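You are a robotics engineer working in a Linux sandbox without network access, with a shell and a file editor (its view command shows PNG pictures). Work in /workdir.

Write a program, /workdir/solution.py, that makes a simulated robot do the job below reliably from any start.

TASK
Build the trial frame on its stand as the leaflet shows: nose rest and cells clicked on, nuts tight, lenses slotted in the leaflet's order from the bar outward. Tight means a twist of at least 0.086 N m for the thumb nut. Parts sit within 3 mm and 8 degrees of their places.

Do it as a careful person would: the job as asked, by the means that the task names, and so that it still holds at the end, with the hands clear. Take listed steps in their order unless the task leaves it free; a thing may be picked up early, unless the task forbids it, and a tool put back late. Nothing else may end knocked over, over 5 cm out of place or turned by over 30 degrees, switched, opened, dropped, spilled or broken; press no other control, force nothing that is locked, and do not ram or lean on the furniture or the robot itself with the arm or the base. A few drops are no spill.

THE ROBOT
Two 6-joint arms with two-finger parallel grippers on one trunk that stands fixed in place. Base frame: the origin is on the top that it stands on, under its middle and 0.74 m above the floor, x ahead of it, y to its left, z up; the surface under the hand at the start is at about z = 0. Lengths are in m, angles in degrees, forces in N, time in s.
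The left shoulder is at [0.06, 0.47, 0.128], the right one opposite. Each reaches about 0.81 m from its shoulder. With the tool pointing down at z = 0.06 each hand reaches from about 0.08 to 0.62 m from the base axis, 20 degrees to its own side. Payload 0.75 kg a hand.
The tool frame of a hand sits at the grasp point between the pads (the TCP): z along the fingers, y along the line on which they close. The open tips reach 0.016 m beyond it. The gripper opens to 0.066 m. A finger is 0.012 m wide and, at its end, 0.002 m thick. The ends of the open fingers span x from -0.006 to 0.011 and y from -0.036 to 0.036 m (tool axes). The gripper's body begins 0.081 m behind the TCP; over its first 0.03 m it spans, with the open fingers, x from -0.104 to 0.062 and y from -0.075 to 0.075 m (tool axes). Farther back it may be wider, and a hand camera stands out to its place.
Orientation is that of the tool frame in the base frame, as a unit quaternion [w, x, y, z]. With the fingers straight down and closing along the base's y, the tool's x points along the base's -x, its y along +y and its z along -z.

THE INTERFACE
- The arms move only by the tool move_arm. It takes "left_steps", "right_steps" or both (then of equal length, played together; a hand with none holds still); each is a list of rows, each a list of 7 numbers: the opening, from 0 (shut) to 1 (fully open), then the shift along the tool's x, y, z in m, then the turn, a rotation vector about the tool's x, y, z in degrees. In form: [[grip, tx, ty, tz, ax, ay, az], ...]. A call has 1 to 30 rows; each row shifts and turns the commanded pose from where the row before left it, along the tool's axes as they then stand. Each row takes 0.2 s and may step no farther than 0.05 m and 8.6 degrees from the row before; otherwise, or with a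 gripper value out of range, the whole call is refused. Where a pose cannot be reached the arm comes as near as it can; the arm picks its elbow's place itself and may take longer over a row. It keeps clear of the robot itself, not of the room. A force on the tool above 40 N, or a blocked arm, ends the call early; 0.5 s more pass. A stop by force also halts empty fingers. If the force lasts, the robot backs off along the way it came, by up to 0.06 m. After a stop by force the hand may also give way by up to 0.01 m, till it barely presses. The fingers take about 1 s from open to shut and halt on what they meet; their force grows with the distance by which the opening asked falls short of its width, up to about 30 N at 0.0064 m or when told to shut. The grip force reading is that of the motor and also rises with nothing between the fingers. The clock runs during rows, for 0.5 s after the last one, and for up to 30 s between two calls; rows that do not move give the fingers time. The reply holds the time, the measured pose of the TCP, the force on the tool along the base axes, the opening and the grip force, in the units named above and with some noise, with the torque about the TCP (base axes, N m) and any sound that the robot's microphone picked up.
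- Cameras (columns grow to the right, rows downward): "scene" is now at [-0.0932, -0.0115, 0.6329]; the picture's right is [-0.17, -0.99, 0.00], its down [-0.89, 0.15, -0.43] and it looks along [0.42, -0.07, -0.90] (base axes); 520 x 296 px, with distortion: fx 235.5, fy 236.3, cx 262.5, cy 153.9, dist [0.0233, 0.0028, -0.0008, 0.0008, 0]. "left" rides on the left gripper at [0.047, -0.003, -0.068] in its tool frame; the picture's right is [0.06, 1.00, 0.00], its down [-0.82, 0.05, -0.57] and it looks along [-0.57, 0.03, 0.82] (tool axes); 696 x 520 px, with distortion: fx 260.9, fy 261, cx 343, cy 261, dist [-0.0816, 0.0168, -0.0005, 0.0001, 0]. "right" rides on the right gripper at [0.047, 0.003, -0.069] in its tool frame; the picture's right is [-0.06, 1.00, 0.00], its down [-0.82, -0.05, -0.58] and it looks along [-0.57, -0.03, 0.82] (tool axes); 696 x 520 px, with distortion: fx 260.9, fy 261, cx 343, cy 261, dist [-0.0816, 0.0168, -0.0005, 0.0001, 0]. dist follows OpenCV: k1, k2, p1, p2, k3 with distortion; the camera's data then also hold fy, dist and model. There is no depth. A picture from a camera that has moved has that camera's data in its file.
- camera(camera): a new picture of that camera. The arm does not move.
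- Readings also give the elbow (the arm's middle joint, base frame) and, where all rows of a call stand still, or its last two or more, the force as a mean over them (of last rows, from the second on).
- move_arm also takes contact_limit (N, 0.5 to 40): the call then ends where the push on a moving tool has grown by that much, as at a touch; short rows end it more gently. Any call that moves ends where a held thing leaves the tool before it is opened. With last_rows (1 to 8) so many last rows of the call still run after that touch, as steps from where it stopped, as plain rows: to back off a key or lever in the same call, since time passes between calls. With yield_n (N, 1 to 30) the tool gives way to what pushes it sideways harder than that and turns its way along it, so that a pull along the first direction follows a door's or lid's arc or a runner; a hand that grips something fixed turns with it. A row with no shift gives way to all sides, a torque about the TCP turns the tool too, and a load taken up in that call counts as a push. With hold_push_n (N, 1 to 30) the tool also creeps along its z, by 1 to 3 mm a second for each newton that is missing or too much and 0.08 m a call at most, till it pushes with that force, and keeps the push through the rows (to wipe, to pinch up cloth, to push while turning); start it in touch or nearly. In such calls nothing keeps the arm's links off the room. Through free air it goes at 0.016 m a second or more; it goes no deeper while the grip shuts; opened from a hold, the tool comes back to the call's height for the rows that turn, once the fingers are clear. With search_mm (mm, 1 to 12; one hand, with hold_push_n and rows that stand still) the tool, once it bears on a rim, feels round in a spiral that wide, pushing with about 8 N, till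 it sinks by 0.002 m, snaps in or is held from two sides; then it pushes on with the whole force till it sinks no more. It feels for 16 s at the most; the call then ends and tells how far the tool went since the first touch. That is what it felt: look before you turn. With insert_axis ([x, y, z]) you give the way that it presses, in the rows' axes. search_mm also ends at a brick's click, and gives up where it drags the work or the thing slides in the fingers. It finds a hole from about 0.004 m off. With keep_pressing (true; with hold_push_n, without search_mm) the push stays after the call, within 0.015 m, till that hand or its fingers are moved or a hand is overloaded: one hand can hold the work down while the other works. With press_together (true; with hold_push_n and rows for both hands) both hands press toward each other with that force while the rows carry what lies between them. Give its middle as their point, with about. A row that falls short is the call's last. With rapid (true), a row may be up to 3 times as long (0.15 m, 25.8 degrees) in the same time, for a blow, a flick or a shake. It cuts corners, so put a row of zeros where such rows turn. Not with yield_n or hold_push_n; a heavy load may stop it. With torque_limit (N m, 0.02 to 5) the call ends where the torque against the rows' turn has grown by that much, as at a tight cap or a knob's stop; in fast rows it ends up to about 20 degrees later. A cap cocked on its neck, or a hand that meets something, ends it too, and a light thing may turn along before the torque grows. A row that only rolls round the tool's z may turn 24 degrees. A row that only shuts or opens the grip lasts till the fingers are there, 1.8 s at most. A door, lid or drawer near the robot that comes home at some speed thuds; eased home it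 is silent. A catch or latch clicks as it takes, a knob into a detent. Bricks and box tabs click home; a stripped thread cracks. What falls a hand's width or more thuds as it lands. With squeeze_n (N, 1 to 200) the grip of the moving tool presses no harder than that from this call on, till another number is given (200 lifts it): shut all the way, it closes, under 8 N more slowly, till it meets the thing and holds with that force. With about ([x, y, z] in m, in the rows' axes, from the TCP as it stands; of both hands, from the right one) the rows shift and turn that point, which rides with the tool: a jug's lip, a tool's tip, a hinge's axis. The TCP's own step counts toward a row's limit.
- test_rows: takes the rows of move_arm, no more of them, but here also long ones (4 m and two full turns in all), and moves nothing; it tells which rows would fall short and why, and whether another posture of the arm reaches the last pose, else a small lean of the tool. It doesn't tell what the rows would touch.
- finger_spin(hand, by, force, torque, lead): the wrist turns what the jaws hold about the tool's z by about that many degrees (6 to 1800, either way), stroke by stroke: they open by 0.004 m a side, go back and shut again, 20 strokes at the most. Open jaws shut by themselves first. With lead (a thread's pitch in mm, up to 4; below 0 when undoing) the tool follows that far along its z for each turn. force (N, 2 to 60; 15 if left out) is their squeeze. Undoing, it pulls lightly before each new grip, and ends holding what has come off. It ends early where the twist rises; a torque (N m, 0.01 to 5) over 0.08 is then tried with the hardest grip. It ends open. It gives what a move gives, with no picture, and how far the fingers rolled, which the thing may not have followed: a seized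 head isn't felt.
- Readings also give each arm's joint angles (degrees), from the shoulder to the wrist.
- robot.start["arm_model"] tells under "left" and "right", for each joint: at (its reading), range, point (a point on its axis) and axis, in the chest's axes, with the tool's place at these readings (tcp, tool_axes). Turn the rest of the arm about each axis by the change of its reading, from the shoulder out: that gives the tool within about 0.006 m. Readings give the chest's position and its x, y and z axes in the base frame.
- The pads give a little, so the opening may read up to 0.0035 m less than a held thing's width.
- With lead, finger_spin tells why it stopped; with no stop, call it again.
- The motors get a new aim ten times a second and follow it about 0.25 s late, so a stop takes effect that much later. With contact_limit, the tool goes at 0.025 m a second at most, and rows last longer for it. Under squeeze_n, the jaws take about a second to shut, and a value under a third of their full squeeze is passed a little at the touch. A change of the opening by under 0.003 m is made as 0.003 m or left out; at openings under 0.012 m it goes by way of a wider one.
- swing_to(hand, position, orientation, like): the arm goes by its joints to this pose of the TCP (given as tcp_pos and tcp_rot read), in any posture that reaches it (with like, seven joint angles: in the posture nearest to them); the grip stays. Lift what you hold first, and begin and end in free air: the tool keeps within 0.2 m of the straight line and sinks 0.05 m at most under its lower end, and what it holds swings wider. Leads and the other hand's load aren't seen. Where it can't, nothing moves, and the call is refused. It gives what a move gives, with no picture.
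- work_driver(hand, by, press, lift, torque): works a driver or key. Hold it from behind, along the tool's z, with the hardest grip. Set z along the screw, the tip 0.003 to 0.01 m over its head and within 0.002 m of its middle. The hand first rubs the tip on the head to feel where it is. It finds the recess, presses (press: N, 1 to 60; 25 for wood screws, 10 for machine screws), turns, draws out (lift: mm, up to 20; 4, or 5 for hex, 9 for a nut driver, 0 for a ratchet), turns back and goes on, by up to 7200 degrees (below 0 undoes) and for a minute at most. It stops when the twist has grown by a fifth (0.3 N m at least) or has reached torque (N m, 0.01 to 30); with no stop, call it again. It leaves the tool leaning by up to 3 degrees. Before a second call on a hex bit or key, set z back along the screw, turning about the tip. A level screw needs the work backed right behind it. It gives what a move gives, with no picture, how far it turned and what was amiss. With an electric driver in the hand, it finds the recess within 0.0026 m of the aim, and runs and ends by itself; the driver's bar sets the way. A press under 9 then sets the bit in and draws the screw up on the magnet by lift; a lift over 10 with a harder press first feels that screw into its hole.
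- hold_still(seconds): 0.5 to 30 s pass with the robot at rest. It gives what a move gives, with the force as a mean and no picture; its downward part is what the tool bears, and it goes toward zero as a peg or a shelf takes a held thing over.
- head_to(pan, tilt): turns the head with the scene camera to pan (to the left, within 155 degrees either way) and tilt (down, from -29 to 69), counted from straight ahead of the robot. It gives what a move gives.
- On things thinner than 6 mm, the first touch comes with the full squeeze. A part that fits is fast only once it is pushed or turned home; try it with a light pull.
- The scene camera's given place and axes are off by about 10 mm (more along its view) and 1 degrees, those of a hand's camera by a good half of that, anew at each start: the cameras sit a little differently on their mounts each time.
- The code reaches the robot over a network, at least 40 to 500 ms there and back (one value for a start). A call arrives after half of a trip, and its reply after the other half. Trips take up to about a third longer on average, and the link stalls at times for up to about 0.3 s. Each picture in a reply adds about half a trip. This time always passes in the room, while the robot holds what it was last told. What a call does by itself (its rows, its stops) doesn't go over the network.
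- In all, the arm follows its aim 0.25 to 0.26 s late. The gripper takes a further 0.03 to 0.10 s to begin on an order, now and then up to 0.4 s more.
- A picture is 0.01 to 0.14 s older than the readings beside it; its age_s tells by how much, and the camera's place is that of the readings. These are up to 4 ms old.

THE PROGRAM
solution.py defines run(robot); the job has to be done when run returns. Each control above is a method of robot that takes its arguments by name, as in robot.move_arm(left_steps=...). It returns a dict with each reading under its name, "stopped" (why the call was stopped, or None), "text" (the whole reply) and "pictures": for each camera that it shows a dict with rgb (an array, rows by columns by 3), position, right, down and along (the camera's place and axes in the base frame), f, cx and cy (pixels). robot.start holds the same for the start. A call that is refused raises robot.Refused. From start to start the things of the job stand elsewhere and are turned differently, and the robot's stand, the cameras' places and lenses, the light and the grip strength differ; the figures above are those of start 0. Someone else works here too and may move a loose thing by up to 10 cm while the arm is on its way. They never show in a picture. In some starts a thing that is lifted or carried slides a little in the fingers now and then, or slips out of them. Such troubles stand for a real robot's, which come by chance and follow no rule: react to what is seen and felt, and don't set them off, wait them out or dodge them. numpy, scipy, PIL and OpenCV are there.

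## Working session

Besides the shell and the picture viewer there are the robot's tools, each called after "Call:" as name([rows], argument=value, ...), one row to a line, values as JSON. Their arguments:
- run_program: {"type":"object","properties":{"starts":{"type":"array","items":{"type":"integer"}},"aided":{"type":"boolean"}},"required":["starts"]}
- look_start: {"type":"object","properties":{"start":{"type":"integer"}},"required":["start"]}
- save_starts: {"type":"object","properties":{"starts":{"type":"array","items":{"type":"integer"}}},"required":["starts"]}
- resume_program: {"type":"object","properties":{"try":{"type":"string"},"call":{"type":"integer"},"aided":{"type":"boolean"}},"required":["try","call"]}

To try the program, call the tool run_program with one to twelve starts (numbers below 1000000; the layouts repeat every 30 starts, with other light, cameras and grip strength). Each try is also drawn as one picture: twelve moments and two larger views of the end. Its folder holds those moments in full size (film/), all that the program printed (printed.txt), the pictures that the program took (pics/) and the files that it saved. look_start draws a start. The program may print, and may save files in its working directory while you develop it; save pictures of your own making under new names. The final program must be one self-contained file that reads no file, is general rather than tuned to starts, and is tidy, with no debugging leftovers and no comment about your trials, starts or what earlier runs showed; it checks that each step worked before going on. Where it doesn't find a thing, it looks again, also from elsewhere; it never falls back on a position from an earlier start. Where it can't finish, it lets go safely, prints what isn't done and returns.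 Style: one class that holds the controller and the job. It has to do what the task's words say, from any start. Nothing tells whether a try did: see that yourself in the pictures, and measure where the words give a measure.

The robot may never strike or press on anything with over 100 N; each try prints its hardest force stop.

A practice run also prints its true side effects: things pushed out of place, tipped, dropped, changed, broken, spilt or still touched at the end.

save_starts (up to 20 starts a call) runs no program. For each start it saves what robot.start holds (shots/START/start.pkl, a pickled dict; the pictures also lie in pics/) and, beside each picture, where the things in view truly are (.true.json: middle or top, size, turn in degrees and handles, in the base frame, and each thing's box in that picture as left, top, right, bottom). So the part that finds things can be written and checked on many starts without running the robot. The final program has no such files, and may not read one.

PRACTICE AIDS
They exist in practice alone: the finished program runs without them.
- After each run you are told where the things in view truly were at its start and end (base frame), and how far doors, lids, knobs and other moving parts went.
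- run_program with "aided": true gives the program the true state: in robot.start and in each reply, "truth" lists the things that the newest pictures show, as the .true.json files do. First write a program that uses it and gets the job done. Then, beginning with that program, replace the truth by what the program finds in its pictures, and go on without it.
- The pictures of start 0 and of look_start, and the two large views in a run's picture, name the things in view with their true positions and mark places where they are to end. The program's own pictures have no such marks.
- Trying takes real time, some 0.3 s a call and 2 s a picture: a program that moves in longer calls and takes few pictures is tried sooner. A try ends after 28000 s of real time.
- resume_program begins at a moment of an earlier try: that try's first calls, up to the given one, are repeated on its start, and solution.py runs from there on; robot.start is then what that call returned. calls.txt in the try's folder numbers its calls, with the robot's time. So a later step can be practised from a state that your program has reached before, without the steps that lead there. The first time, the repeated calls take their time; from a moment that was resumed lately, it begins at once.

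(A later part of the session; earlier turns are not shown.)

Call:
run_program(starts=[355,366,368,370,312,314,315,317,318,319,321,323])

```text
start 355: the program ran to its end; ended at 1600 s after 968 calls; force stops 0; side effects: none; picture: runs/047_start355/film.png
truly, at the start (base frame, m): trial frame stand middle [0.276, -0.073, 0.041], turned -22.0 degrees; bridge bar middle [0.388, -0.343, 0.032], turned -104.0 degrees; side arm middle [0.321, 0.233, 0.033], turned -90.0 degrees; side arm middle [0.321, 0.195, 0.033], turned -90.0 degrees; minus sphere lens middle [0.32, -0.325, 0.038], turned -104.0 degrees; plus sphere lens middle [0.276, -0.251, 0.038], turned -104.0 degrees; minus cylinder lens middle [0.247, -0.371, 0.038], turned -104.0 degrees; plus cylinder lens middle [0.335, -0.265, 0.038], turned -104.0 degrees; filter lens middle [0.262, -0.311, 0.038], turned -104.0 degrees; prism lens middle [0.306, -0.385, 0.038], turned -104.0 degrees; nose rest middle [0.275, 0.091, 0.016], turned -91.0 degrees; lens cell middle [0.407, 0.143, 0.028], turned -72.0 degrees; lens cell middle [0.323, 0.098, 0.042], turned -90.0 degrees; thumb nut middle [0.227, 0.145, 0.014], turned 164.0 degrees; frame parts board middle [0.322, 0.153, 0.035], turned -90.0 degrees; trial frame leaflet middle [0.572, -0.025, 0.133], turned -91.0 degrees
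truly, at the end (base frame, m): trial frame stand middle [0.278, -0.071, 0.041], turned -21.0 degrees; bridge bar middle [0.268, -0.099, 0.076], turned -21.0 degrees; side arm middle [0.356, -0.064, 0.067], turned -21.0 degrees; side arm middle [0.225, -0.014, 0.067], turned -21.0 degrees; minus sphere lens middle [0.235, -0.1, 0.051], turned -21.0 degrees; plus sphere lens middle [0.291, -0.121, 0.051], turned -22.0 degrees; plus cylinder lens middle [0.291, -0.129, 0.051], turned -22.0 degrees; prism lens middle [0.29, -0.136, 0.051], turned -22.0 degrees; nose rest middle [0.27, -0.093, 0.062], turned -21.0 degrees; lens cell middle [0.293, -0.121, 0.048], turned -22.0 degrees; thumb nut middle [0.333, -0.124, 0.086], turned -163.0 degrees; lens cell middle [0.234, -0.098, 0.048], turned -21.0 degrees; orange t-shirt middle [0.302, 0.387, 0.028], its own corners (two of the hem, then the upper outer ends) [[0.239, 0.405, 0.002], [0.268, 0.318, 0.002], [0.298, 0.291, 0.001], [0.258, 0.469, 0.001]], the middle of its top edge [0.402, 0.366, 0.002], 20% lying open; trial lens board middle [0.327, -0.329, 0.012], turned -104.0 degrees; frame parts board middle [0.322, 0.153, 0.035], turned -90.0 degrees

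start 366: the program ran to its end; ended at 2014 s after 1326 calls; force stops 0; side effects: none; picture: runs/047_start366/film.png
truly, at the start (base frame, m): trial frame stand middle [0.241, -0.077, 0.041], turned 155.0 degrees; bridge bar middle [0.38, -0.347, 0.032], turned -107.0 degrees; side arm middle [0.313, 0.24, 0.033], turned 80.0 degrees; side arm middle [0.327, 0.197, 0.033], turned -94.0 degrees; minus sphere lens middle [0.313, -0.325, 0.038], turned -107.0 degrees; plus sphere lens middle [0.273, -0.248, 0.038], turned -107.0 degrees; minus cylinder lens middle [0.238, -0.367, 0.038], turned -107.0 degrees; plus cylinder lens middle [0.331, -0.266, 0.038], turned -107.0 degrees; filter lens middle [0.256, -0.308, 0.038], turned -107.0 degrees; prism lens middle [0.295, -0.384, 0.038], turned -107.0 degrees; nose rest middle [0.396, 0.029, 0.012], turned -73.0 degrees; lens cell middle [0.405, 0.14, 0.028], turned 6.0 degrees; thumb nut middle [0.344, 0.158, 0.014], turned -77.0 degrees; lens cell middle [0.323, 0.1, 0.042], turned -93.0 degrees; thumb nut middle [0.4, 0.079, 0.014], turned 32.0 degrees; frame parts board middle [0.326, 0.155, 0.035], turned -94.0 degrees
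truly, at the end (base frame, m): trial frame stand middle [0.24, -0.082, 0.041], turned 155.0 degrees; bridge bar middle [0.252, -0.055, 0.076], turned 155.0 degrees; side arm middle [0.161, -0.083, 0.067], turned 154.0 degrees; side arm middle [0.289, -0.141, 0.067], turned 154.0 degrees; minus sphere lens middle [0.289, -0.057, 0.051], turned 155.0 degrees; plus sphere lens middle [0.228, -0.029, 0.051], turned 155.0 degrees; minus cylinder lens middle [0.291, -0.051, 0.051], turned 155.0 degrees; plus cylinder lens middle [0.233, -0.024, 0.051], turned 155.0 degrees; filter lens middle [0.291, -0.044, 0.051], turned 155.0 degrees; prism lens middle [0.234, -0.017, 0.051], turned 155.0 degrees; nose rest middle [0.25, -0.06, 0.062], turned 155.0 degrees; lens cell middle [0.228, -0.031, 0.048], turned 155.0 degrees; thumb nut middle [0.316, -0.084, 0.086], turned 165.0 degrees; lens cell middle [0.286, -0.058, 0.048], turned 155.0 degrees; thumb nut middle [0.189, -0.025, 0.086], turned -8.0 degrees; orange t-shirt middle [0.302, 0.386, 0.025], its own corners (two of the hem, then the upper outer ends) [[0.239, 0.405, 0.002], [0.266, 0.317, 0.002], [0.298, 0.292, 0.001], [0.258, 0.469, 0.001]], the middle of its top edge [0.402, 0.365, 0.002], 21% lying open

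start 368: the program ran to its end; ended at 1572 s after 1081 calls; force stops 0; side effects: none; picture: runs/047_start368/film.png
truly, at the start (base frame, m): trial frame stand middle [0.236, 0.029, 0.041], turned 174.0 degrees; bridge bar middle [0.38, -0.212, 0.032], turned -84.0 degrees; side arm middle [0.288, 0.328, 0.033], turned -81.0 degrees; side arm middle [0.294, 0.29, 0.033], turned -81.0 degrees; minus sphere lens middle [0.31, -0.217, 0.038], turned -84.0 degrees; plus sphere lens middle [0.244, -0.162, 0.038], turned -84.0 degrees; minus cylinder lens middle [0.257, -0.285, 0.038], turned -84.0 degrees; plus cylinder lens middle [0.304, -0.156, 0.038], turned -84.0 degrees; filter lens middle [0.25, -0.223, 0.038], turned -84.0 degrees; prism lens middle [0.316, -0.279, 0.038], turned -84.0 degrees; nose rest middle [0.224, 0.2, 0.016], turned 82.0 degrees; lens cell middle [0.38, 0.159, 0.028], turned -3.0 degrees; thumb nut middle [0.337, 0.258, 0.014], turned 23.0 degrees; lens cell middle [0.312, 0.195, 0.042], turned -81.0 degrees; thumb nut middle [0.303, 0.254, 0.014], turned -26.0 degrees; trial lens board middle [0.318, -0.219, 0.012], turned -84.0 degrees
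truly, at the end (base frame, m): trial frame stand middle [0.235, 0.026, 0.041], turned 175.0 degrees; bridge bar middle [0.238, 0.056, 0.076], turned 175.0 degrees; side arm middle [0.302, -0.014, 0.067], turned 175.0 degrees; side arm middle [0.162, -0.001, 0.067], turned 174.0 degrees; minus sphere lens middle [0.269, 0.066, 0.051], turned 175.0 degrees; plus sphere lens middle [0.21, 0.071, 0.051], turned 175.0 degrees; minus cylinder lens middle [0.273, 0.072, 0.051], turned 175.0 degrees; plus cylinder lens middle [0.21, 0.078, 0.051], turned 175.0 degrees; filter lens middle [0.271, 0.079, 0.051], turned 174.0 degrees; prism lens middle [0.207, 0.085, 0.051], turned 174.0 degrees; nose rest middle [0.238, 0.05, 0.062], turned 175.0 degrees; lens cell middle [0.207, 0.07, 0.048], turned 175.0 degrees; thumb nut middle [0.168, 0.062, 0.086], turned 118.0 degrees; lens cell middle [0.271, 0.064, 0.048], turned 175.0 degrees; thumb nut middle [0.308, 0.049, 0.086], turned -97.0 degrees; orange t-shirt middle [0.302, 0.487, 0.028], its own corners (two of the hem, then the upper outer ends) [[0.239, 0.505, 0.002], [0.267, 0.418, 0.002], [0.298, 0.391, 0.001], [0.258, 0.569, 0.001]], the middle of its top edge [0.401, 0.466, 0.002], 20% lying open

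start 370: the program ran to its end; ended at 1473 s after 1048 calls; force stops 0; side effects: none; picture: runs/047_start370/film.png
truly, at the start (base frame, m): trial frame stand middle [0.266, -0.031, 0.041], turned 85.0 degrees; bridge bar middle [0.403, -0.264, 0.032], turned -88.0 degrees; side arm middle [0.34, 0.287, 0.033], turned -94.0 degrees; side arm middle [0.338, 0.249, 0.033], turned -94.0 degrees; minus sphere lens middle [0.333, -0.265, 0.038], turned -88.0 degrees; plus sphere lens middle [0.27, -0.205, 0.038], turned -88.0 degrees; minus cylinder lens middle [0.275, -0.329, 0.038], turned -88.0 degrees; plus cylinder lens middle [0.33, -0.203, 0.038], turned -88.0 degrees; filter lens middle [0.273, -0.267, 0.038], turned -88.0 degrees; prism lens middle [0.335, -0.327, 0.038], turned -88.0 degrees; nose rest middle [0.277, 0.159, 0.016], turned 63.0 degrees; lens cell middle [0.399, 0.148, 0.042], turned -94.0 degrees; thumb nut middle [0.336, 0.207, 0.014], turned 18.0 degrees; lens cell middle [0.333, 0.152, 0.042], turned -94.0 degrees; thumb nut middle [0.236, 0.131, 0.014], turned -53.0 degrees; frame parts board middle [0.336, 0.207, 0.035], turned -94.0 degrees
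truly, at the end (base frame, m): trial frame stand middle [0.266, -0.031, 0.041], turned 85.0 degrees; bridge bar middle [0.296, -0.034, 0.076], turned 85.0 degrees; side arm middle [0.226, -0.098, 0.067], turned 85.0 degrees; side arm middle [0.238, 0.041, 0.067], turned 84.0 degrees; minus sphere lens middle [0.305, -0.069, 0.051], turned 85.0 degrees; plus sphere lens middle [0.311, -0.005, 0.051], turned 85.0 degrees; minus cylinder lens middle [0.313, -0.067, 0.051], turned 85.0 degrees; plus cylinder lens middle [0.318, -0.006, 0.051], turned 85.0 degrees; filter lens middle [0.319, -0.07, 0.051], turned 85.0 degrees; prism lens middle [0.324, -0.006, 0.051], turned 85.0 degrees; nose rest middle [0.29, -0.034, 0.062], turned 85.0 degrees; lens cell middle [0.31, -0.003, 0.048], turned 85.0 degrees; thumb nut middle [0.29, -0.104, 0.086], turned 19.0 degrees; lens cell middle [0.304, -0.067, 0.048], turned 85.0 degrees; thumb nut middle [0.302, 0.036, 0.086], turned 130.0 degrees; orange t-shirt middle [0.302, 0.437, 0.028], its own corners (two of the hem, then the upper outer ends) [[0.239, 0.455, 0.002], [0.267, 0.368, 0.002], [0.298, 0.341, 0.001], [0.258, 0.519, 0.001]], the middle of its top edge [0.401, 0.416, 0.002], 20% lying open

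start 312: the program ran to its end; ended at 2327 s after 1291 calls; force stops 0; side effects: none; picture: runs/047_start312/film.png
truly, at the start (base frame, m): trial frame stand middle [0.309, 0.013, 0.041], turned -10.0 degrees; bridge bar middle [0.384, -0.207, 0.032], turned -90.0 degrees; side arm middle [0.479, 0.326, 0.012], turned -91.0 degrees; side arm middle [0.321, 0.297, 0.033], turned -93.0 degrees; minus sphere lens middle [0.314, -0.205, 0.038], turned -90.0 degrees; plus sphere lens middle [0.254, -0.143, 0.038], turned -90.0 degrees; minus cylinder lens middle [0.254, -0.267, 0.038], turned -90.0 degrees; plus cylinder lens middle [0.314, -0.143, 0.038], turned -90.0 degrees; filter lens middle [0.254, -0.205, 0.038], turned -90.0 degrees; prism lens middle [0.314, -0.267, 0.038], turned -90.0 degrees; nose rest middle [0.397, 0.252, 0.016], turned -104.0 degrees; lens cell middle [0.383, 0.197, 0.042], turned -93.0 degrees; lens cell middle [0.294, 0.183, 0.028], turned -20.0 degrees; thumb nut middle [0.356, 0.141, 0.007], turned 1.0 degrees; trial lens board middle [0.322, -0.207, 0.012], turned -90.0 degrees; frame parts board middle [0.319, 0.255, 0.035], turned -93.0 degrees
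truly, at the end (base frame, m): trial frame stand middle [0.309, 0.013, 0.041], turned -10.0 degrees; bridge bar middle [0.304, -0.017, 0.076], turned -10.0 degrees; side arm middle [0.384, 0.034, 0.067], turned -10.0 degrees; side arm middle [0.246, 0.058, 0.067], turned -9.0 degrees; minus sphere lens middle [0.314, -0.205, 0.038], turned -90.0 degrees; plus sphere lens middle [0.254, -0.143, 0.038], turned -90.0 degrees; minus cylinder lens middle [0.254, -0.267, 0.038], turned -90.0 degrees; plus cylinder lens middle [0.314, -0.143, 0.038], turned -90.0 degrees; filter lens middle [0.254, -0.205, 0.038], turned -90.0 degrees; prism lens middle [0.314, -0.267, 0.038], turned -90.0 degrees; nose rest middle [0.305, -0.011, 0.062], turned -11.0 degrees; lens cell middle [0.271, -0.023, 0.048], turned -10.0 degrees; thumb nut middle [0.235, -0.005, 0.086], turned 96.0 degrees; lens cell middle [0.334, -0.034, 0.048], turned -10.0 degrees; thumb nut middle [0.373, -0.028, 0.094], turned 106.0 degrees; orange t-shirt middle [0.302, 0.487, 0.028], its own corners (two of the hem, then the upper outer ends) [[0.239, 0.505, 0.002], [0.268, 0.418, 0.002], [0.298, 0.391, 0.001], [0.258, 0.569, 0.001]], the middle of its top edge [0.402, 0.466, 0.002], 20% lying open
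Not done: right nut, red lens, black lens, yellow lens, blue lens, green lens, white lens. Last trouble: the right nut is nowhere to be seen

start 314: the program ran to its end; ended at 1669 s after 1187 calls; force stops 0; side effects: none; picture: runs/047_start314/film.png
truly, at the start (base frame, m): trial frame stand middle [0.307, 0.017, 0.041], turned -86.0 degrees; bridge bar middle [0.41, -0.221, 0.032], turned -89.0 degrees; side arm middle [0.321, 0.333, 0.033], turned -90.0 degrees; side arm middle [0.321, 0.295, 0.033], turned -90.0 degrees; minus sphere lens middle [0.34, -0.22, 0.038], turned -89.0 degrees; plus sphere lens middle [0.279, -0.159, 0.038], turned -89.0 degrees; minus cylinder lens middle [0.281, -0.283, 0.038], turned -89.0 degrees; plus cylinder lens middle [0.339, -0.158, 0.038], turned -89.0 degrees; filter lens middle [0.28, -0.221, 0.038], turned -89.0 degrees; prism lens middle [0.341, -0.282, 0.038], turned -89.0 degrees; nose rest middle [0.247, 0.204, 0.016], turned 131.0 degrees; lens cell middle [0.382, 0.25, 0.028], turned 107.0 degrees; thumb nut middle [0.319, 0.267, 0.014], turned -91.0 degrees; lens cell middle [0.338, 0.151, 0.018], turned -64.0 degrees; thumb nut middle [0.266, 0.141, 0.007], turned -2.0 degrees; frame parts board middle [0.322, 0.253, 0.035], turned -90.0 degrees
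truly, at the end (base frame, m): trial frame stand middle [0.307, 0.017, 0.041], turned -86.0 degrees; bridge bar middle [0.278, 0.015, 0.076], turned -86.0 degrees; side arm middle [0.337, 0.089, 0.067], turned -86.0 degrees; side arm middle [0.347, -0.051, 0.067], turned -86.0 degrees; minus sphere lens middle [0.263, 0.047, 0.051], turned -86.0 degrees; plus sphere lens middle [0.267, -0.017, 0.051], turned -86.0 degrees; minus cylinder lens middle [0.256, 0.044, 0.051], turned -86.0 degrees; plus cylinder lens middle [0.26, -0.019, 0.051], turned -86.0 degrees; filter lens middle [0.249, 0.044, 0.051], turned -86.0 degrees; prism lens middle [0.254, -0.02, 0.051], turned -86.0 degrees; nose rest middle [0.284, 0.015, 0.062], turned -86.0 degrees; lens cell middle [0.264, 0.046, 0.048], turned -86.0 degrees; thumb nut middle [0.273, 0.085, 0.086], turned 28.0 degrees; lens cell middle [0.269, -0.018, 0.048], turned -86.0 degrees; thumb nut middle [0.283, -0.055, 0.086], turned -164.0 degrees; orange t-shirt middle [0.302, 0.487, 0.028], its own corners (two of the hem, then the upper outer ends) [[0.239, 0.505, 0.002], [0.267, 0.418, 0.002], [0.298, 0.391, 0.001], [0.258, 0.569, 0.001]], the middle of its top edge [0.401, 0.466, 0.002], 20% lying open

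start 315: the program ran to its end; ended at 1544 s after 1085 calls; force stops 0; side effects: none; picture: runs/047_start315/film.png
truly, at the start (base frame, m): trial frame stand middle [0.294, 0.003, 0.041], turned 3.0 degrees; bridge bar middle [0.387, -0.204, 0.032], turned -90.0 degrees; side arm middle [0.316, 0.333, 0.033], turned -92.0 degrees; side arm middle [0.314, 0.295, 0.033], turned -92.0 degrees; minus sphere lens middle [0.317, -0.202, 0.038], turned -90.0 degrees; plus sphere lens middle [0.257, -0.139, 0.038], turned -90.0 degrees; minus cylinder lens middle [0.256, -0.263, 0.038], turned -90.0 degrees; plus cylinder lens middle [0.317, -0.14, 0.038], turned -90.0 degrees; filter lens middle [0.257, -0.201, 0.038], turned -90.0 degrees; prism lens middle [0.316, -0.264, 0.038], turned -90.0 degrees; nose rest middle [0.255, 0.16, 0.014], turned -159.0 degrees; lens cell middle [0.392, 0.249, 0.028], turned 92.0 degrees; thumb nut middle [0.326, 0.226, 0.014], turned -138.0 degrees; lens cell middle [0.387, 0.137, 0.018], turned 45.0 degrees; thumb nut middle [0.279, 0.252, 0.014], turned -92.0 degrees; frame parts board middle [0.314, 0.253, 0.035], turned -92.0 degrees
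truly, at the end (base frame, m): trial frame stand middle [0.294, 0.003, 0.041], turned 3.0 degrees; bridge bar middle [0.296, -0.026, 0.076], turned 3.0 degrees; side arm middle [0.222, 0.033, 0.067], turned 3.0 degrees; side arm middle [0.362, 0.041, 0.067], turned 3.0 degrees; minus sphere lens middle [0.267, -0.041, 0.051], turned 4.0 degrees; minus cylinder lens middle [0.264, -0.048, 0.051], turned 4.0 degrees; plus cylinder lens middle [0.327, -0.044, 0.051], turned 4.0 degrees; filter lens middle [0.265, -0.054, 0.051], turned 4.0 degrees; prism lens middle [0.328, -0.051, 0.051], turned 3.0 degrees; nose rest middle [0.295, -0.021, 0.062], turned 3.0 degrees; lens cell middle [0.264, -0.04, 0.048], turned 4.0 degrees; thumb nut middle [0.365, -0.022, 0.086], turned 171.0 degrees; lens cell middle [0.328, -0.036, 0.048], turned 4.0 degrees; thumb nut middle [0.226, -0.031, 0.086], turned -159.0 degrees; orange t-shirt middle [0.302, 0.487, 0.028], its own corners (two of the hem, then the upper outer ends) [[0.239, 0.505, 0.002], [0.267, 0.418, 0.002], [0.298, 0.391, 0.001], [0.258, 0.569, 0.001]], the middle of its top edge [0.401, 0.466, 0.002], 20% lying open; frame parts board middle [0.315, 0.253, 0.035], turned -92.0 degrees

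start 317: the program ran to its end; ended at 1521 s after 1046 calls; force stops 0; side effects: none; picture: runs/047_start317/film.png
truly, at the start (base frame, m): trial frame stand middle [0.238, 0.028, 0.041], turned -105.0 degrees; bridge bar middle [0.39, -0.213, 0.032], turned -85.0 degrees; side arm middle [0.321, 0.333, 0.033], turned -90.0 degrees; side arm middle [0.321, 0.295, 0.033], turned -90.0 degrees; minus sphere lens middle [0.321, -0.217, 0.038], turned -85.0 degrees; plus sphere lens middle [0.255, -0.16, 0.038], turned -85.0 degrees; minus cylinder lens middle [0.266, -0.284, 0.038], turned -85.0 degrees; plus cylinder lens middle [0.315, -0.155, 0.038], turned -85.0 degrees; filter lens middle [0.261, -0.222, 0.038], turned -85.0 degrees; prism lens middle [0.326, -0.278, 0.038], turned -85.0 degrees; nose rest middle [0.298, 0.176, 0.016], turned -153.0 degrees; lens cell middle [0.354, 0.231, 0.028], turned -95.0 degrees; thumb nut middle [0.247, 0.251, 0.014], turned -90.0 degrees; lens cell middle [0.393, 0.122, 0.02], turned -33.0 degrees; thumb nut middle [0.417, 0.278, 0.014], turned -27.0 degrees; frame parts board middle [0.322, 0.253, 0.035], turned -90.0 degrees
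truly, at the end (base frame, m): trial frame stand middle [0.239, 0.028, 0.041], turned -105.0 degrees; bridge bar middle [0.21, 0.035, 0.076], turned -105.0 degrees; side arm middle [0.254, -0.049, 0.067], turned -105.0 degrees; side arm middle [0.29, 0.087, 0.067], turned -104.0 degrees; minus sphere lens middle [0.206, 0.068, 0.051], turned -105.0 degrees; plus sphere lens middle [0.19, 0.006, 0.051], turned -105.0 degrees; minus cylinder lens middle [0.2, 0.072, 0.051], turned -105.0 degrees; plus cylinder lens middle [0.183, 0.009, 0.051], turned -105.0 degrees; filter lens middle [0.193, 0.074, 0.051], turned -105.0 degrees; prism lens middle [0.177, 0.011, 0.051], turned -105.0 degrees; nose rest middle [0.216, 0.034, 0.062], turned -104.0 degrees; lens cell middle [0.207, 0.069, 0.048], turned -105.0 degrees; thumb nut middle [0.228, 0.103, 0.086], turned 40.0 degrees; lens cell middle [0.191, 0.007, 0.048], turned -105.0 degrees; thumb nut middle [0.192, -0.032, 0.086], turned -64.0 degrees; orange t-shirt middle [0.302, 0.487, 0.028], its own corners (two of the hem, then the upper outer ends) [[0.239, 0.505, 0.002], [0.267, 0.418, 0.002], [0.298, 0.391, 0.001], [0.258, 0.569, 0.001]], the middle of its top edge [0.401, 0.466, 0.002], 20% lying open

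start 318: the program ran to its end; ended at 1523 s after 1077 calls; force stops 0; side effects: none; picture: runs/047_start318/film.png
truly, at the start (base frame, m): trial frame stand middle [0.298, 0.069, 0.041], turned -92.0 degrees; bridge bar middle [0.38, -0.195, 0.032], turned -98.0 degrees; side arm middle [0.323, 0.39, 0.033], turned -94.0 degrees; side arm middle [0.321, 0.352, 0.033], turned -94.0 degrees; minus sphere lens middle [0.311, -0.184, 0.038], turned -98.0 degrees; plus sphere lens middle [0.259, -0.114, 0.038], turned -98.0 degrees; minus cylinder lens middle [0.243, -0.237, 0.038], turned -98.0 degrees; plus cylinder lens middle [0.319, -0.122, 0.038], turned -98.0 degrees; filter lens middle [0.251, -0.176, 0.038], turned -98.0 degrees; prism lens middle [0.303, -0.245, 0.038], turned -98.0 degrees; nose rest middle [0.232, 0.208, 0.012], turned -173.0 degrees; lens cell middle [0.407, 0.296, 0.02], turned -164.0 degrees; thumb nut middle [0.227, 0.285, 0.014], turned -103.0 degrees; lens cell middle [0.307, 0.224, 0.028], turned 54.0 degrees; thumb nut middle [0.285, 0.31, 0.014], turned -94.0 degrees; frame parts board middle [0.32, 0.31, 0.035], turned -94.0 degrees
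truly, at the end (base frame, m): trial frame stand middle [0.298, 0.069, 0.041], turned -92.0 degrees; bridge bar middle [0.269, 0.07, 0.076], turned -92.0 degrees; side arm middle [0.33, -0.002, 0.067], turned -92.0 degrees; side arm middle [0.336, 0.138, 0.067], turned -91.0 degrees; minus sphere lens middle [0.257, 0.101, 0.051], turned -93.0 degrees; plus sphere lens middle [0.255, 0.037, 0.051], turned -92.0 degrees; minus cylinder lens middle [0.25, 0.102, 0.051], turned -93.0 degrees; plus cylinder lens middle [0.248, 0.038, 0.051], turned -92.0 degrees; filter lens middle [0.244, 0.102, 0.051], turned -93.0 degrees; prism lens middle [0.241, 0.038, 0.051], turned -92.0 degrees; nose rest middle [0.275, 0.07, 0.062], turned -92.0 degrees; lens cell middle [0.256, 0.039, 0.048], turned -92.0 degrees; thumb nut middle [0.266, 0.0, 0.086], turned 143.0 degrees; lens cell middle [0.259, 0.103, 0.048], turned -93.0 degrees; thumb nut middle [0.272, 0.14, 0.086], turned -19.0 degrees; orange t-shirt middle [0.302, 0.537, 0.028], its own corners (two of the hem, then the upper outer ends) [[0.239, 0.555, 0.002], [0.267, 0.468, 0.002], [0.298, 0.441, 0.001], [0.258, 0.619, 0.001]], the middle of its top edge [0.401, 0.516, 0.002], 20% lying open

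start 319: the program ran to its end; ended at 1812 s after 1015 calls; force stops 0; side effects: none; picture: runs/047_start319/film.png
truly, at the start (base frame, m): trial frame stand middle [0.335, 0.025, 0.041], turned 5.0 degrees; bridge bar middle [0.392, -0.22, 0.032], turned -91.0 degrees; side arm middle [0.322, 0.338, 0.034], turned -95.0 degrees; side arm middle [0.306, 0.301, 0.033], turned -91.0 degrees; minus sphere lens middle [0.322, -0.216, 0.038], turned -91.0 degrees; plus sphere lens middle [0.263, -0.153, 0.038], turned -91.0 degrees; minus cylinder lens middle [0.26, -0.277, 0.038], turned -91.0 degrees; plus cylinder lens middle [0.323, -0.154, 0.038], turned -91.0 degrees; filter lens middle [0.262, -0.215, 0.038], turned -91.0 degrees; prism lens middle [0.32, -0.278, 0.038], turned -91.0 degrees; nose rest middle [0.313, 0.261, 0.016], turned 93.0 degrees; lens cell middle [0.396, 0.204, 0.028], turned 76.0 degrees; thumb nut middle [0.248, 0.149, 0.007], turned -1.0 degrees; lens cell middle [0.305, 0.204, 0.042], turned -91.0 degrees; thumb nut middle [0.308, 0.137, 0.006], turned -179.0 degrees; trial lens board middle [0.33, -0.218, 0.012], turned -91.0 degrees
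truly, at the end (base frame, m): trial frame stand middle [0.336, 0.025, 0.041], turned 5.0 degrees; bridge bar middle [0.339, -0.004, 0.076], turned 5.0 degrees; side arm middle [0.403, 0.065, 0.067], turned 5.0 degrees; side arm middle [0.263, 0.053, 0.067], turned 5.0 degrees; minus sphere lens middle [0.306, -0.02, 0.051], turned 5.0 degrees; plus sphere lens middle [0.37, -0.015, 0.051], turned 5.0 degrees; minus cylinder lens middle [0.307, -0.027, 0.051], turned 5.0 degrees; plus cylinder lens middle [0.371, -0.021, 0.051], turned 5.0 degrees; filter lens middle [0.31, -0.033, 0.051], turned 5.0 degrees; prism lens middle [0.372, -0.028, 0.051], turned 5.0 degrees; nose rest middle [0.338, 0.001, 0.062], turned 5.0 degrees; lens cell middle [0.372, -0.013, 0.048], turned 5.0 degrees; thumb nut middle [0.408, 0.002, 0.086], turned 56.0 degrees; lens cell middle [0.308, -0.019, 0.048], turned 5.0 degrees; thumb nut middle [0.269, -0.011, 0.086], turned 160.0 degrees; orange t-shirt middle [0.302, 0.487, 0.028], its own corners (two of the hem, then the upper outer ends) [[0.239, 0.505, 0.002], [0.267, 0.418, 0.002], [0.298, 0.391, 0.001], [0.258, 0.569, 0.001]], the middle of its top edge [0.401, 0.466, 0.002], 20% lying open

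start 321: the program ran to its end; ended at 1612 s after 1077 calls; force stops 0; side effects: none; picture: runs/047_start321/film.png
truly, at the start (base frame, m): trial frame stand middle [0.286, -0.041, 0.041], turned -94.0 degrees; bridge bar middle [0.407, -0.256, 0.032], turned -91.0 degrees; side arm middle [0.172, 0.286, 0.01], turned 0.0 degrees; side arm middle [0.306, 0.234, 0.033], turned -89.0 degrees; minus sphere lens middle [0.338, -0.252, 0.038], turned -91.0 degrees; plus sphere lens middle [0.279, -0.189, 0.038], turned -91.0 degrees; minus cylinder lens middle [0.276, -0.313, 0.038], turned -91.0 degrees; plus cylinder lens middle [0.339, -0.19, 0.038], turned -91.0 degrees; filter lens middle [0.278, -0.251, 0.038], turned -91.0 degrees; prism lens middle [0.336, -0.314, 0.038], turned -91.0 degrees; nose rest middle [0.323, 0.199, 0.016], turned 35.0 degrees; lens cell middle [0.376, 0.138, 0.042], turned -89.0 degrees; thumb nut middle [0.245, 0.151, 0.014], turned -155.0 degrees; lens cell middle [0.31, 0.137, 0.042], turned -89.0 degrees; thumb nut middle [0.274, 0.19, 0.014], turned -89.0 degrees; trial lens board middle [0.345, -0.255, 0.012], turned -91.0 degrees
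truly, at the end (base frame, m): trial frame stand middle [0.286, -0.041, 0.041], turned -94.0 degrees; bridge bar middle [0.256, -0.038, 0.076], turned -94.0 degrees; side arm middle [0.316, -0.113, 0.067], turned -94.0 degrees; side arm middle [0.325, 0.028, 0.067], turned -94.0 degrees; minus sphere lens middle [0.246, -0.004, 0.051], turned -94.0 degrees; plus sphere lens middle [0.242, -0.067, 0.051], turned -93.0 degrees; minus cylinder lens middle [0.239, -0.004, 0.051], turned -94.0 degrees; plus cylinder lens middle [0.235, -0.068, 0.051], turned -93.0 degrees; filter lens middle [0.232, -0.003, 0.051], turned -94.0 degrees; prism lens middle [0.228, -0.067, 0.051], turned -93.0 degrees; nose rest middle [0.262, -0.039, 0.062], turned -94.0 degrees; lens cell middle [0.243, -0.07, 0.048], turned -93.0 degrees; thumb nut middle [0.252, -0.108, 0.086], turned -118.0 degrees; lens cell middle [0.247, -0.006, 0.048], turned -94.0 degrees; thumb nut middle [0.261, 0.032, 0.086], turned -125.0 degrees; orange t-shirt middle [0.302, 0.437, 0.028], its own corners (two of the hem, then the upper outer ends) [[0.239, 0.455, 0.002], [0.268, 0.368, 0.002], [0.298, 0.341, 0.001], [0.258, 0.519, 0.001]], the middle of its top edge [0.402, 0.416, 0.002], 20% lying open

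start 323: the program ran to its end; ended at 1744 s after 1029 calls; force stops 0; side effects: none; picture: runs/047_start323/film.png
truly, at the start (base frame, m): trial frame stand middle [0.272, -0.006, 0.041], turned 4.0 degrees; bridge bar middle [0.384, -0.207, 0.032], turned -90.0 degrees; side arm middle [0.321, 0.333, 0.033], turned -90.0 degrees; side arm middle [0.321, 0.295, 0.033], turned -90.0 degrees; minus sphere lens middle [0.314, -0.205, 0.038], turned -90.0 degrees; plus sphere lens middle [0.254, -0.143, 0.038], turned -90.0 degrees; minus cylinder lens middle [0.254, -0.267, 0.038], turned -90.0 degrees; plus cylinder lens middle [0.314, -0.143, 0.038], turned -90.0 degrees; filter lens middle [0.254, -0.205, 0.038], turned -90.0 degrees; prism lens middle [0.314, -0.267, 0.038], turned -90.0 degrees; nose rest middle [0.338, 0.254, 0.016], turned -180.0 degrees; lens cell middle [0.389, 0.158, 0.02], turned -99.0 degrees; lens cell middle [0.3, 0.125, 0.017], turned -60.0 degrees; thumb nut middle [0.253, 0.131, 0.006], turned -139.0 degrees; frame parts board middle [0.322, 0.253, 0.035], turned -90.0 degrees; trial lens board middle [0.322, -0.207, 0.012], turned -90.0 degrees
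truly, at the end (base frame, m): trial frame stand middle [0.273, -0.004, 0.041], turned 5.0 degrees; bridge bar middle [0.276, -0.033, 0.076], turned 5.0 degrees; side arm middle [0.201, 0.024, 0.067], turned 5.0 degrees; side arm middle [0.341, 0.036, 0.067], turned 5.0 degrees; minus sphere lens middle [0.247, -0.049, 0.051], turned 5.0 degrees; plus sphere lens middle [0.307, -0.044, 0.051], turned 5.0 degrees; minus cylinder lens middle [0.247, -0.056, 0.051], turned 5.0 degrees; plus cylinder lens middle [0.308, -0.051, 0.051], turned 5.0 degrees; filter lens middle [0.248, -0.062, 0.051], turned 5.0 degrees; prism lens middle [0.309, -0.057, 0.051], turned 5.0 degrees; nose rest middle [0.276, -0.028, 0.062], turned 5.0 degrees; lens cell middle [0.246, -0.048, 0.048], turned 5.0 degrees; thumb nut middle [0.207, -0.04, 0.086], turned -143.0 degrees; lens cell middle [0.309, -0.042, 0.048], turned 5.0 degrees; thumb nut middle [0.346, -0.027, 0.086], turned -156.0 degrees; orange t-shirt middle [0.302, 0.487, 0.028], its own corners (two of the hem, then the upper outer ends) [[0.239, 0.505, 0.002], [0.267, 0.418, 0.002], [0.298, 0.391, 0.001], [0.258, 0.569, 0.001]], the middle of its top edge [0.401, 0.466, 0.002], 20% lying open
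```

```bash
cd /workdir; cmp solution.py old/solution_run47.py && echo same; cat my/u1.py my/u2.py; ls runs/047_start312; ls runs/047_start312/pics | wc -l; head -5 runs/047_start312/calls.txt; for s in 355 366 368 370 312 314 315 317 318 319 321 323; do echo -n "$s: "; cat runs/047_start$s/printed.txt | head -2; echo; done
```

```text
same
# sheet of the program's own pictures of an unlogged run: u1.py run start first last [step] [crop]
import sys,glob,re,cv2,numpy as np,json
run,s,a,b=map(int,sys.argv[1:5]); step=int(sys.argv[5]) if len(sys.argv)>5 else 1
d=f'/workdir/runs/{run:03d}_start{s}'
F=sorted((int(re.search(r'(\d+)_\w+\.png',f)[1]),f) for f in glob.glob(d+'/pics/*.png') if '/000_' not in f)
T={int(l.split()[0]):l.split()[1] for l in open(d+'/calls.txt')}
if b<0: F=F[a:]
else: F=[x for x in F if a<=x[0]<=b][::step]
tiles=[]
for k,f in F:
    im=cv2.imread(f); h,w=im.shape[:2]; im=im[int(h*.02):int(h*.62),int(w*.24):int(w*.76)]
    W=int(sys.argv[6]) if len(sys.argv)>6 else 260
    im=cv2.resize(im,(W,int(W*im.shape[0]/im.shape[1])),interpolation=cv2.INTER_AREA)
    cv2.putText(im,f'{k}{f.split("_")[-1][0]} {T.get(k)}',(2,14),0,0.5,(255,0,255),2); tiles.append(im)
n=max(1,1560//tiles[0].shape[1]); tiles=[cv2.resize(t,tiles[0].shape[1::-1]) for t in tiles]
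while len(tiles)%n: tiles.append(tiles[0]*0)
cv2.imwrite('/workdir/my/a.png',np.vstack([np.hstack(tiles[i:i+n]) for i in range(0,len(tiles),n)])); print(len(F))
# the last three pictures of several unlogged tries
import sys,glob,re,cv2,numpy as np
run=int(sys.argv[1]); rows=[]
for s in sys.argv[2:]:
    F=sorted((int(re.search(r'(\d+)_\w+\.png',f)[1]),f) for f in glob.glob(f'/workdir/runs/{run:03d}_start{s}/pics/*.png'))[-3:]
    for k,f in F:
        im=cv2.imread(f); h,w=im.shape[:2]; im=cv2.resize(im[int(h*.03):int(h*.5),int(w*.31):int(w*.67)],(260,255),interpolation=cv2.INTER_CUBIC)
        cv2.putText(im,s,(2,14),0,0.5,(255,0,255),2); rows.append(im)
while len(rows)%6: rows.append(rows[0]*0)
cv2.imwrite('/workdir/my/a.png',np.vstack([np.hstack(rows[i:i+6]) for i in range(0,len(rows),6)]))
calls.txt
film
film.png
pics
printed.txt
solution.py
760
1 3.2 s swing_to
2 5.0 s move_arm
3 5.1 s camera
4 9.5 s swing_to
5 11.4 s move_arm
355: 
366: 
368: 
370: 
312: Not done: right nut, red lens, black lens, yellow lens, blue lens, green lens, white lens. Last trouble: the right nut is nowhere to be seen

314: 
315: 
317: 
318: 
319: 
321: 
323: 
```

```bash
cd /workdir && python my/u2.py 47 355 366 368 370 314 315 && cp my/a.png my/end1.png && python my/u2.py 47 317 318 319 321 323 312 && cp my/a.png my/end2.png
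```

```text
(no output)
```

View /workdir/my/end1.png

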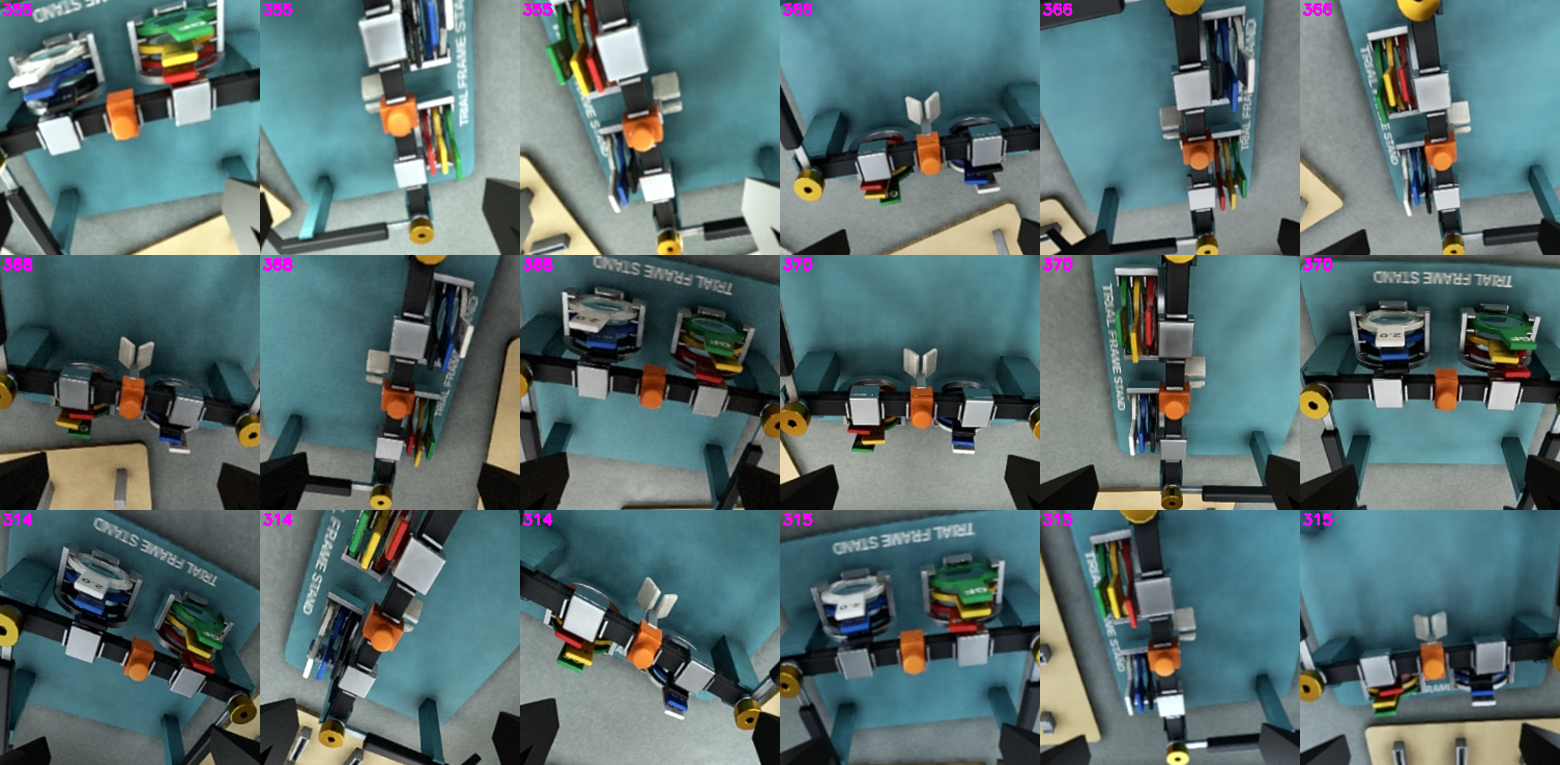

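View /workdir/my/end2.png

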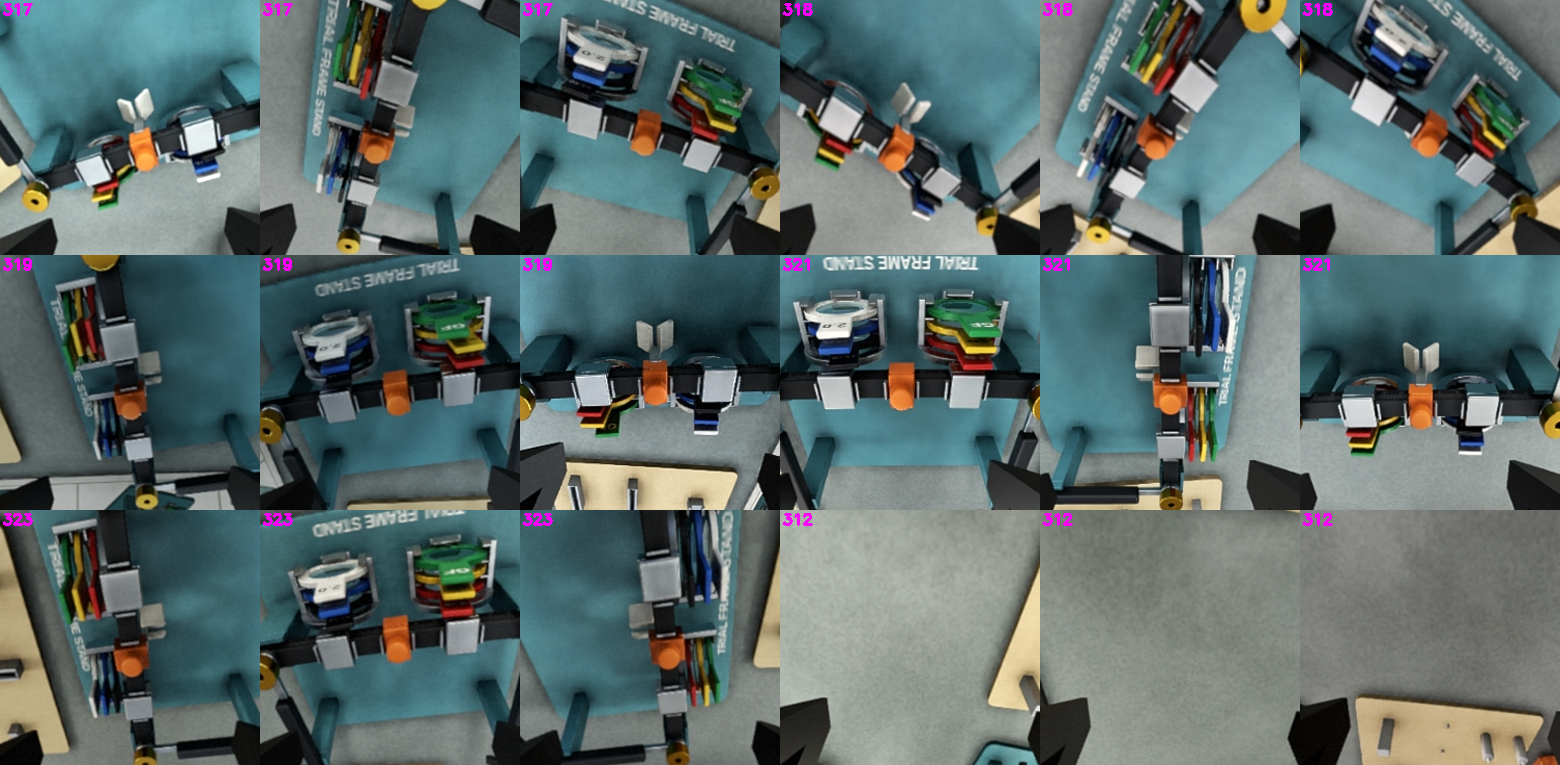

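```bash
cd /workdir && ls runs/047_start312/pics | grep png | sed 's/_.*//' | sort -n | tr '\n' ' ' | fold -w 200 | tail -9; echo; ls runs/047_start312/pics | tail -4; cat runs/047_start312/pics/$(ls runs/047_start312/pics | grep json | tail -1) | tr -d ' \n' | cut -c1-700; echo; grep -n "def camera_reading" -A8 src/*.py; cat my/smoke.py | head -30
```

```text
000 000 000 004 008 010 013 015 019 022 024 027 030 032 045 048 050 057 066 069 071 074 078 081 093 096 098 100 103 119 123 125 132 149 153 155 166 170 172 178 186 202 204 206 209 211 213 217 219 221 
224 226 236 239 241 243 245 255 258 262 264 266 269 272 278 290 293 295 306 309 312 318 325 334 337 339 341 343 345 347 350 352 377 379 381 383 385 407 410 412 418 429 432 434 436 438 441 443 445 447 
458 461 463 469 476 484 487 489 541 543 545 589 591 593 641 643 645 647 649 651 675 677 687 691 694 696 698 700 703 705 707 710 712 723 737 739 741 743 745 748 751 753 756 760 762 766 768 784 787 801 
804 806 808 811 813 816 818 835 837 839 842 844 851 889 891 893 895 897 899 902 905 908 910 913 916 918 920 923 925 927 929 931 933 937 939 941 943 945 947 949 951 953 955 957 959 961 963 965 967 969 
971 974 977 979 982 984 986 988 990 992 994 996 998 1001 1003 1005 1007 1010 1012 1014 1016 1018 1020 1022 1024 1026 1028 1030 1032 1034 1036 1038 1041 1043 1047 1049 1051 1053 1055 1057 1059 1061 106
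3 1066 1068 1070 1072 1074 1076 1078 1080 1082 1085 1087 1089 1091 1093 1095 1097 1099 1101 1103 1106 1108 1111 1113 1115 1117 1119 1121 1123 1126 1128 1131 1133 1135 1137 1139 1141 1143 1145 1147 114
9 1151 1153 1155 1157 1159 1161 1163 1165 1168 1171 1173 1176 1178 1180 1182 1184 1186 1188 1190 1192 1195 1197 1199 1201 1203 1205 1207 1209 1212 1214 1216 1218 1220 1222 1224 1226 1228 1230 1232 123
5 1237 1240 1242 1244 1246 1248 1250 1252 1254 1256 1259 1262 1264 1266 1268 1270 1272 1274 1276 1278 1280 1282 1284 1286 1288 1290 1292 1295 1297 1300 1302 1305 1307 1309 1312 1314 1316 1318 1320 132
2 1324 1326 1328 1331 1333 1335 1337 1339 1341 1343 1345 1347 1349 1351 1353 1355 1357 
996_right.json
996_right.png
998_right.json
998_right.png
{"position":[0.1484,-0.1081,0.2336],"right":[-0.9979,0.0617,0.0194],"down":[0.0565,0.688,0.7235],"along":[0.0314,0.7231,-0.69],"f":260.9,"cx":343.0,"cy":261.0,"fy":261.0,"dist":[-0.0816,0.0168,-0.0005,0.0001,0],"model":"radial","age_s":0.045}

src/d_arms.py:111:def camera_reading(picture):
src/d_arms.py-112-    axes = np.array([picture['right'], picture['down'], picture['along']], float).T
src/d_arms.py-113-    return pose(np.array(picture['position']) * 1000, Rotation.from_matrix(axes).as_matrix())
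src/d_arms.py-114-
src/d_arms.py-115-
src/d_arms.py-116-def drag(q, way):
src/d_arms.py-117-    """By how much each joint's aim has to lead it, against gravity and against friction along its way."""
src/d_arms.py-118-    load = leverage(q)[0]
src/d_arms.py-119-    sag = np.array([0, -1.1 - 0.8 * load, -0.33, 0.5 * math.sin(q[3] * RAD) * math.sin(q[4] * RAD),
# runs solution.py on the kinematic stand-in, which serves the recorded picture nearest to the camera's pose
exec(open('dev.py').read())
run_,s=int(sys.argv[1]),int(sys.argv[2]); E=[e for e in entries(run_,s) if e['file']]; E=E[:int(sys.argv[3])]
class Rec(Sim):
    n=0
    def camera(z,camera):
        r=Sim.camera(z,camera); C=camera_reading(r['pictures'][camera]); z.n+=1
        if z.n>int(sys.argv[4]): raise KeyboardInterrupt
        e=min((e for e in E if e['arm']==camera),key=lambda e:np.linalg.norm(gap(camera_reading(e['picture']),C)*(1,1,1,3,3,3)))
        r['pictures'][camera]['rgb']=pic(e)['rgb']; return r
S=Rec(s%30); src=open('solution.py').read(); os.chdir('my'); G={}; exec(compile(src,'solution.py','exec'),G)
try: G['run'](S)
except KeyboardInterrupt: print('smoke ok',S.n)
```

View /workdir/runs/047_start312/film.png

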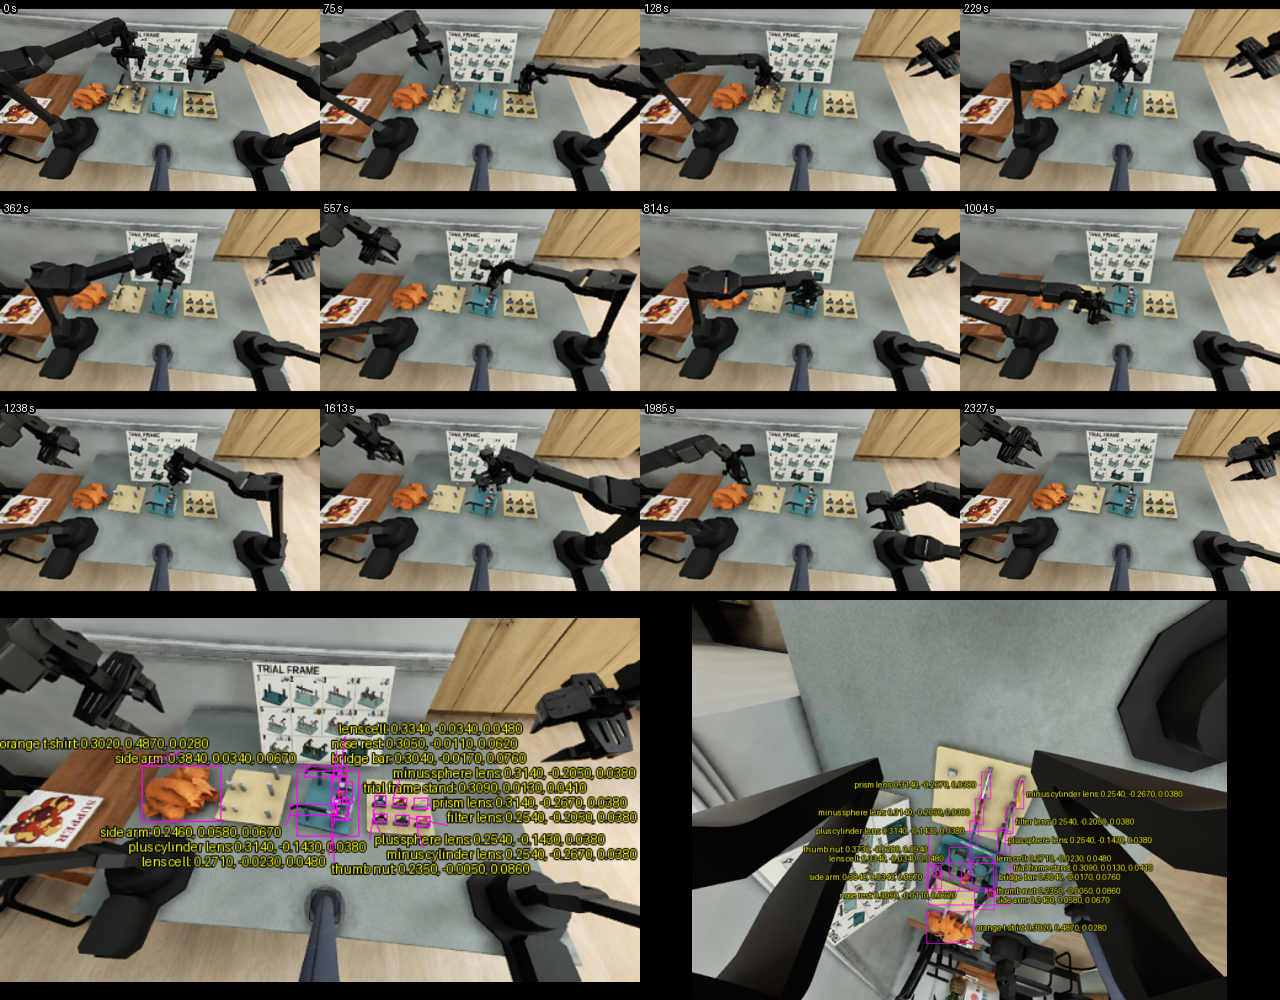

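```bash
cd /workdir && python my/u1.py 47 312 641 931 1 195
```

```text
68
```

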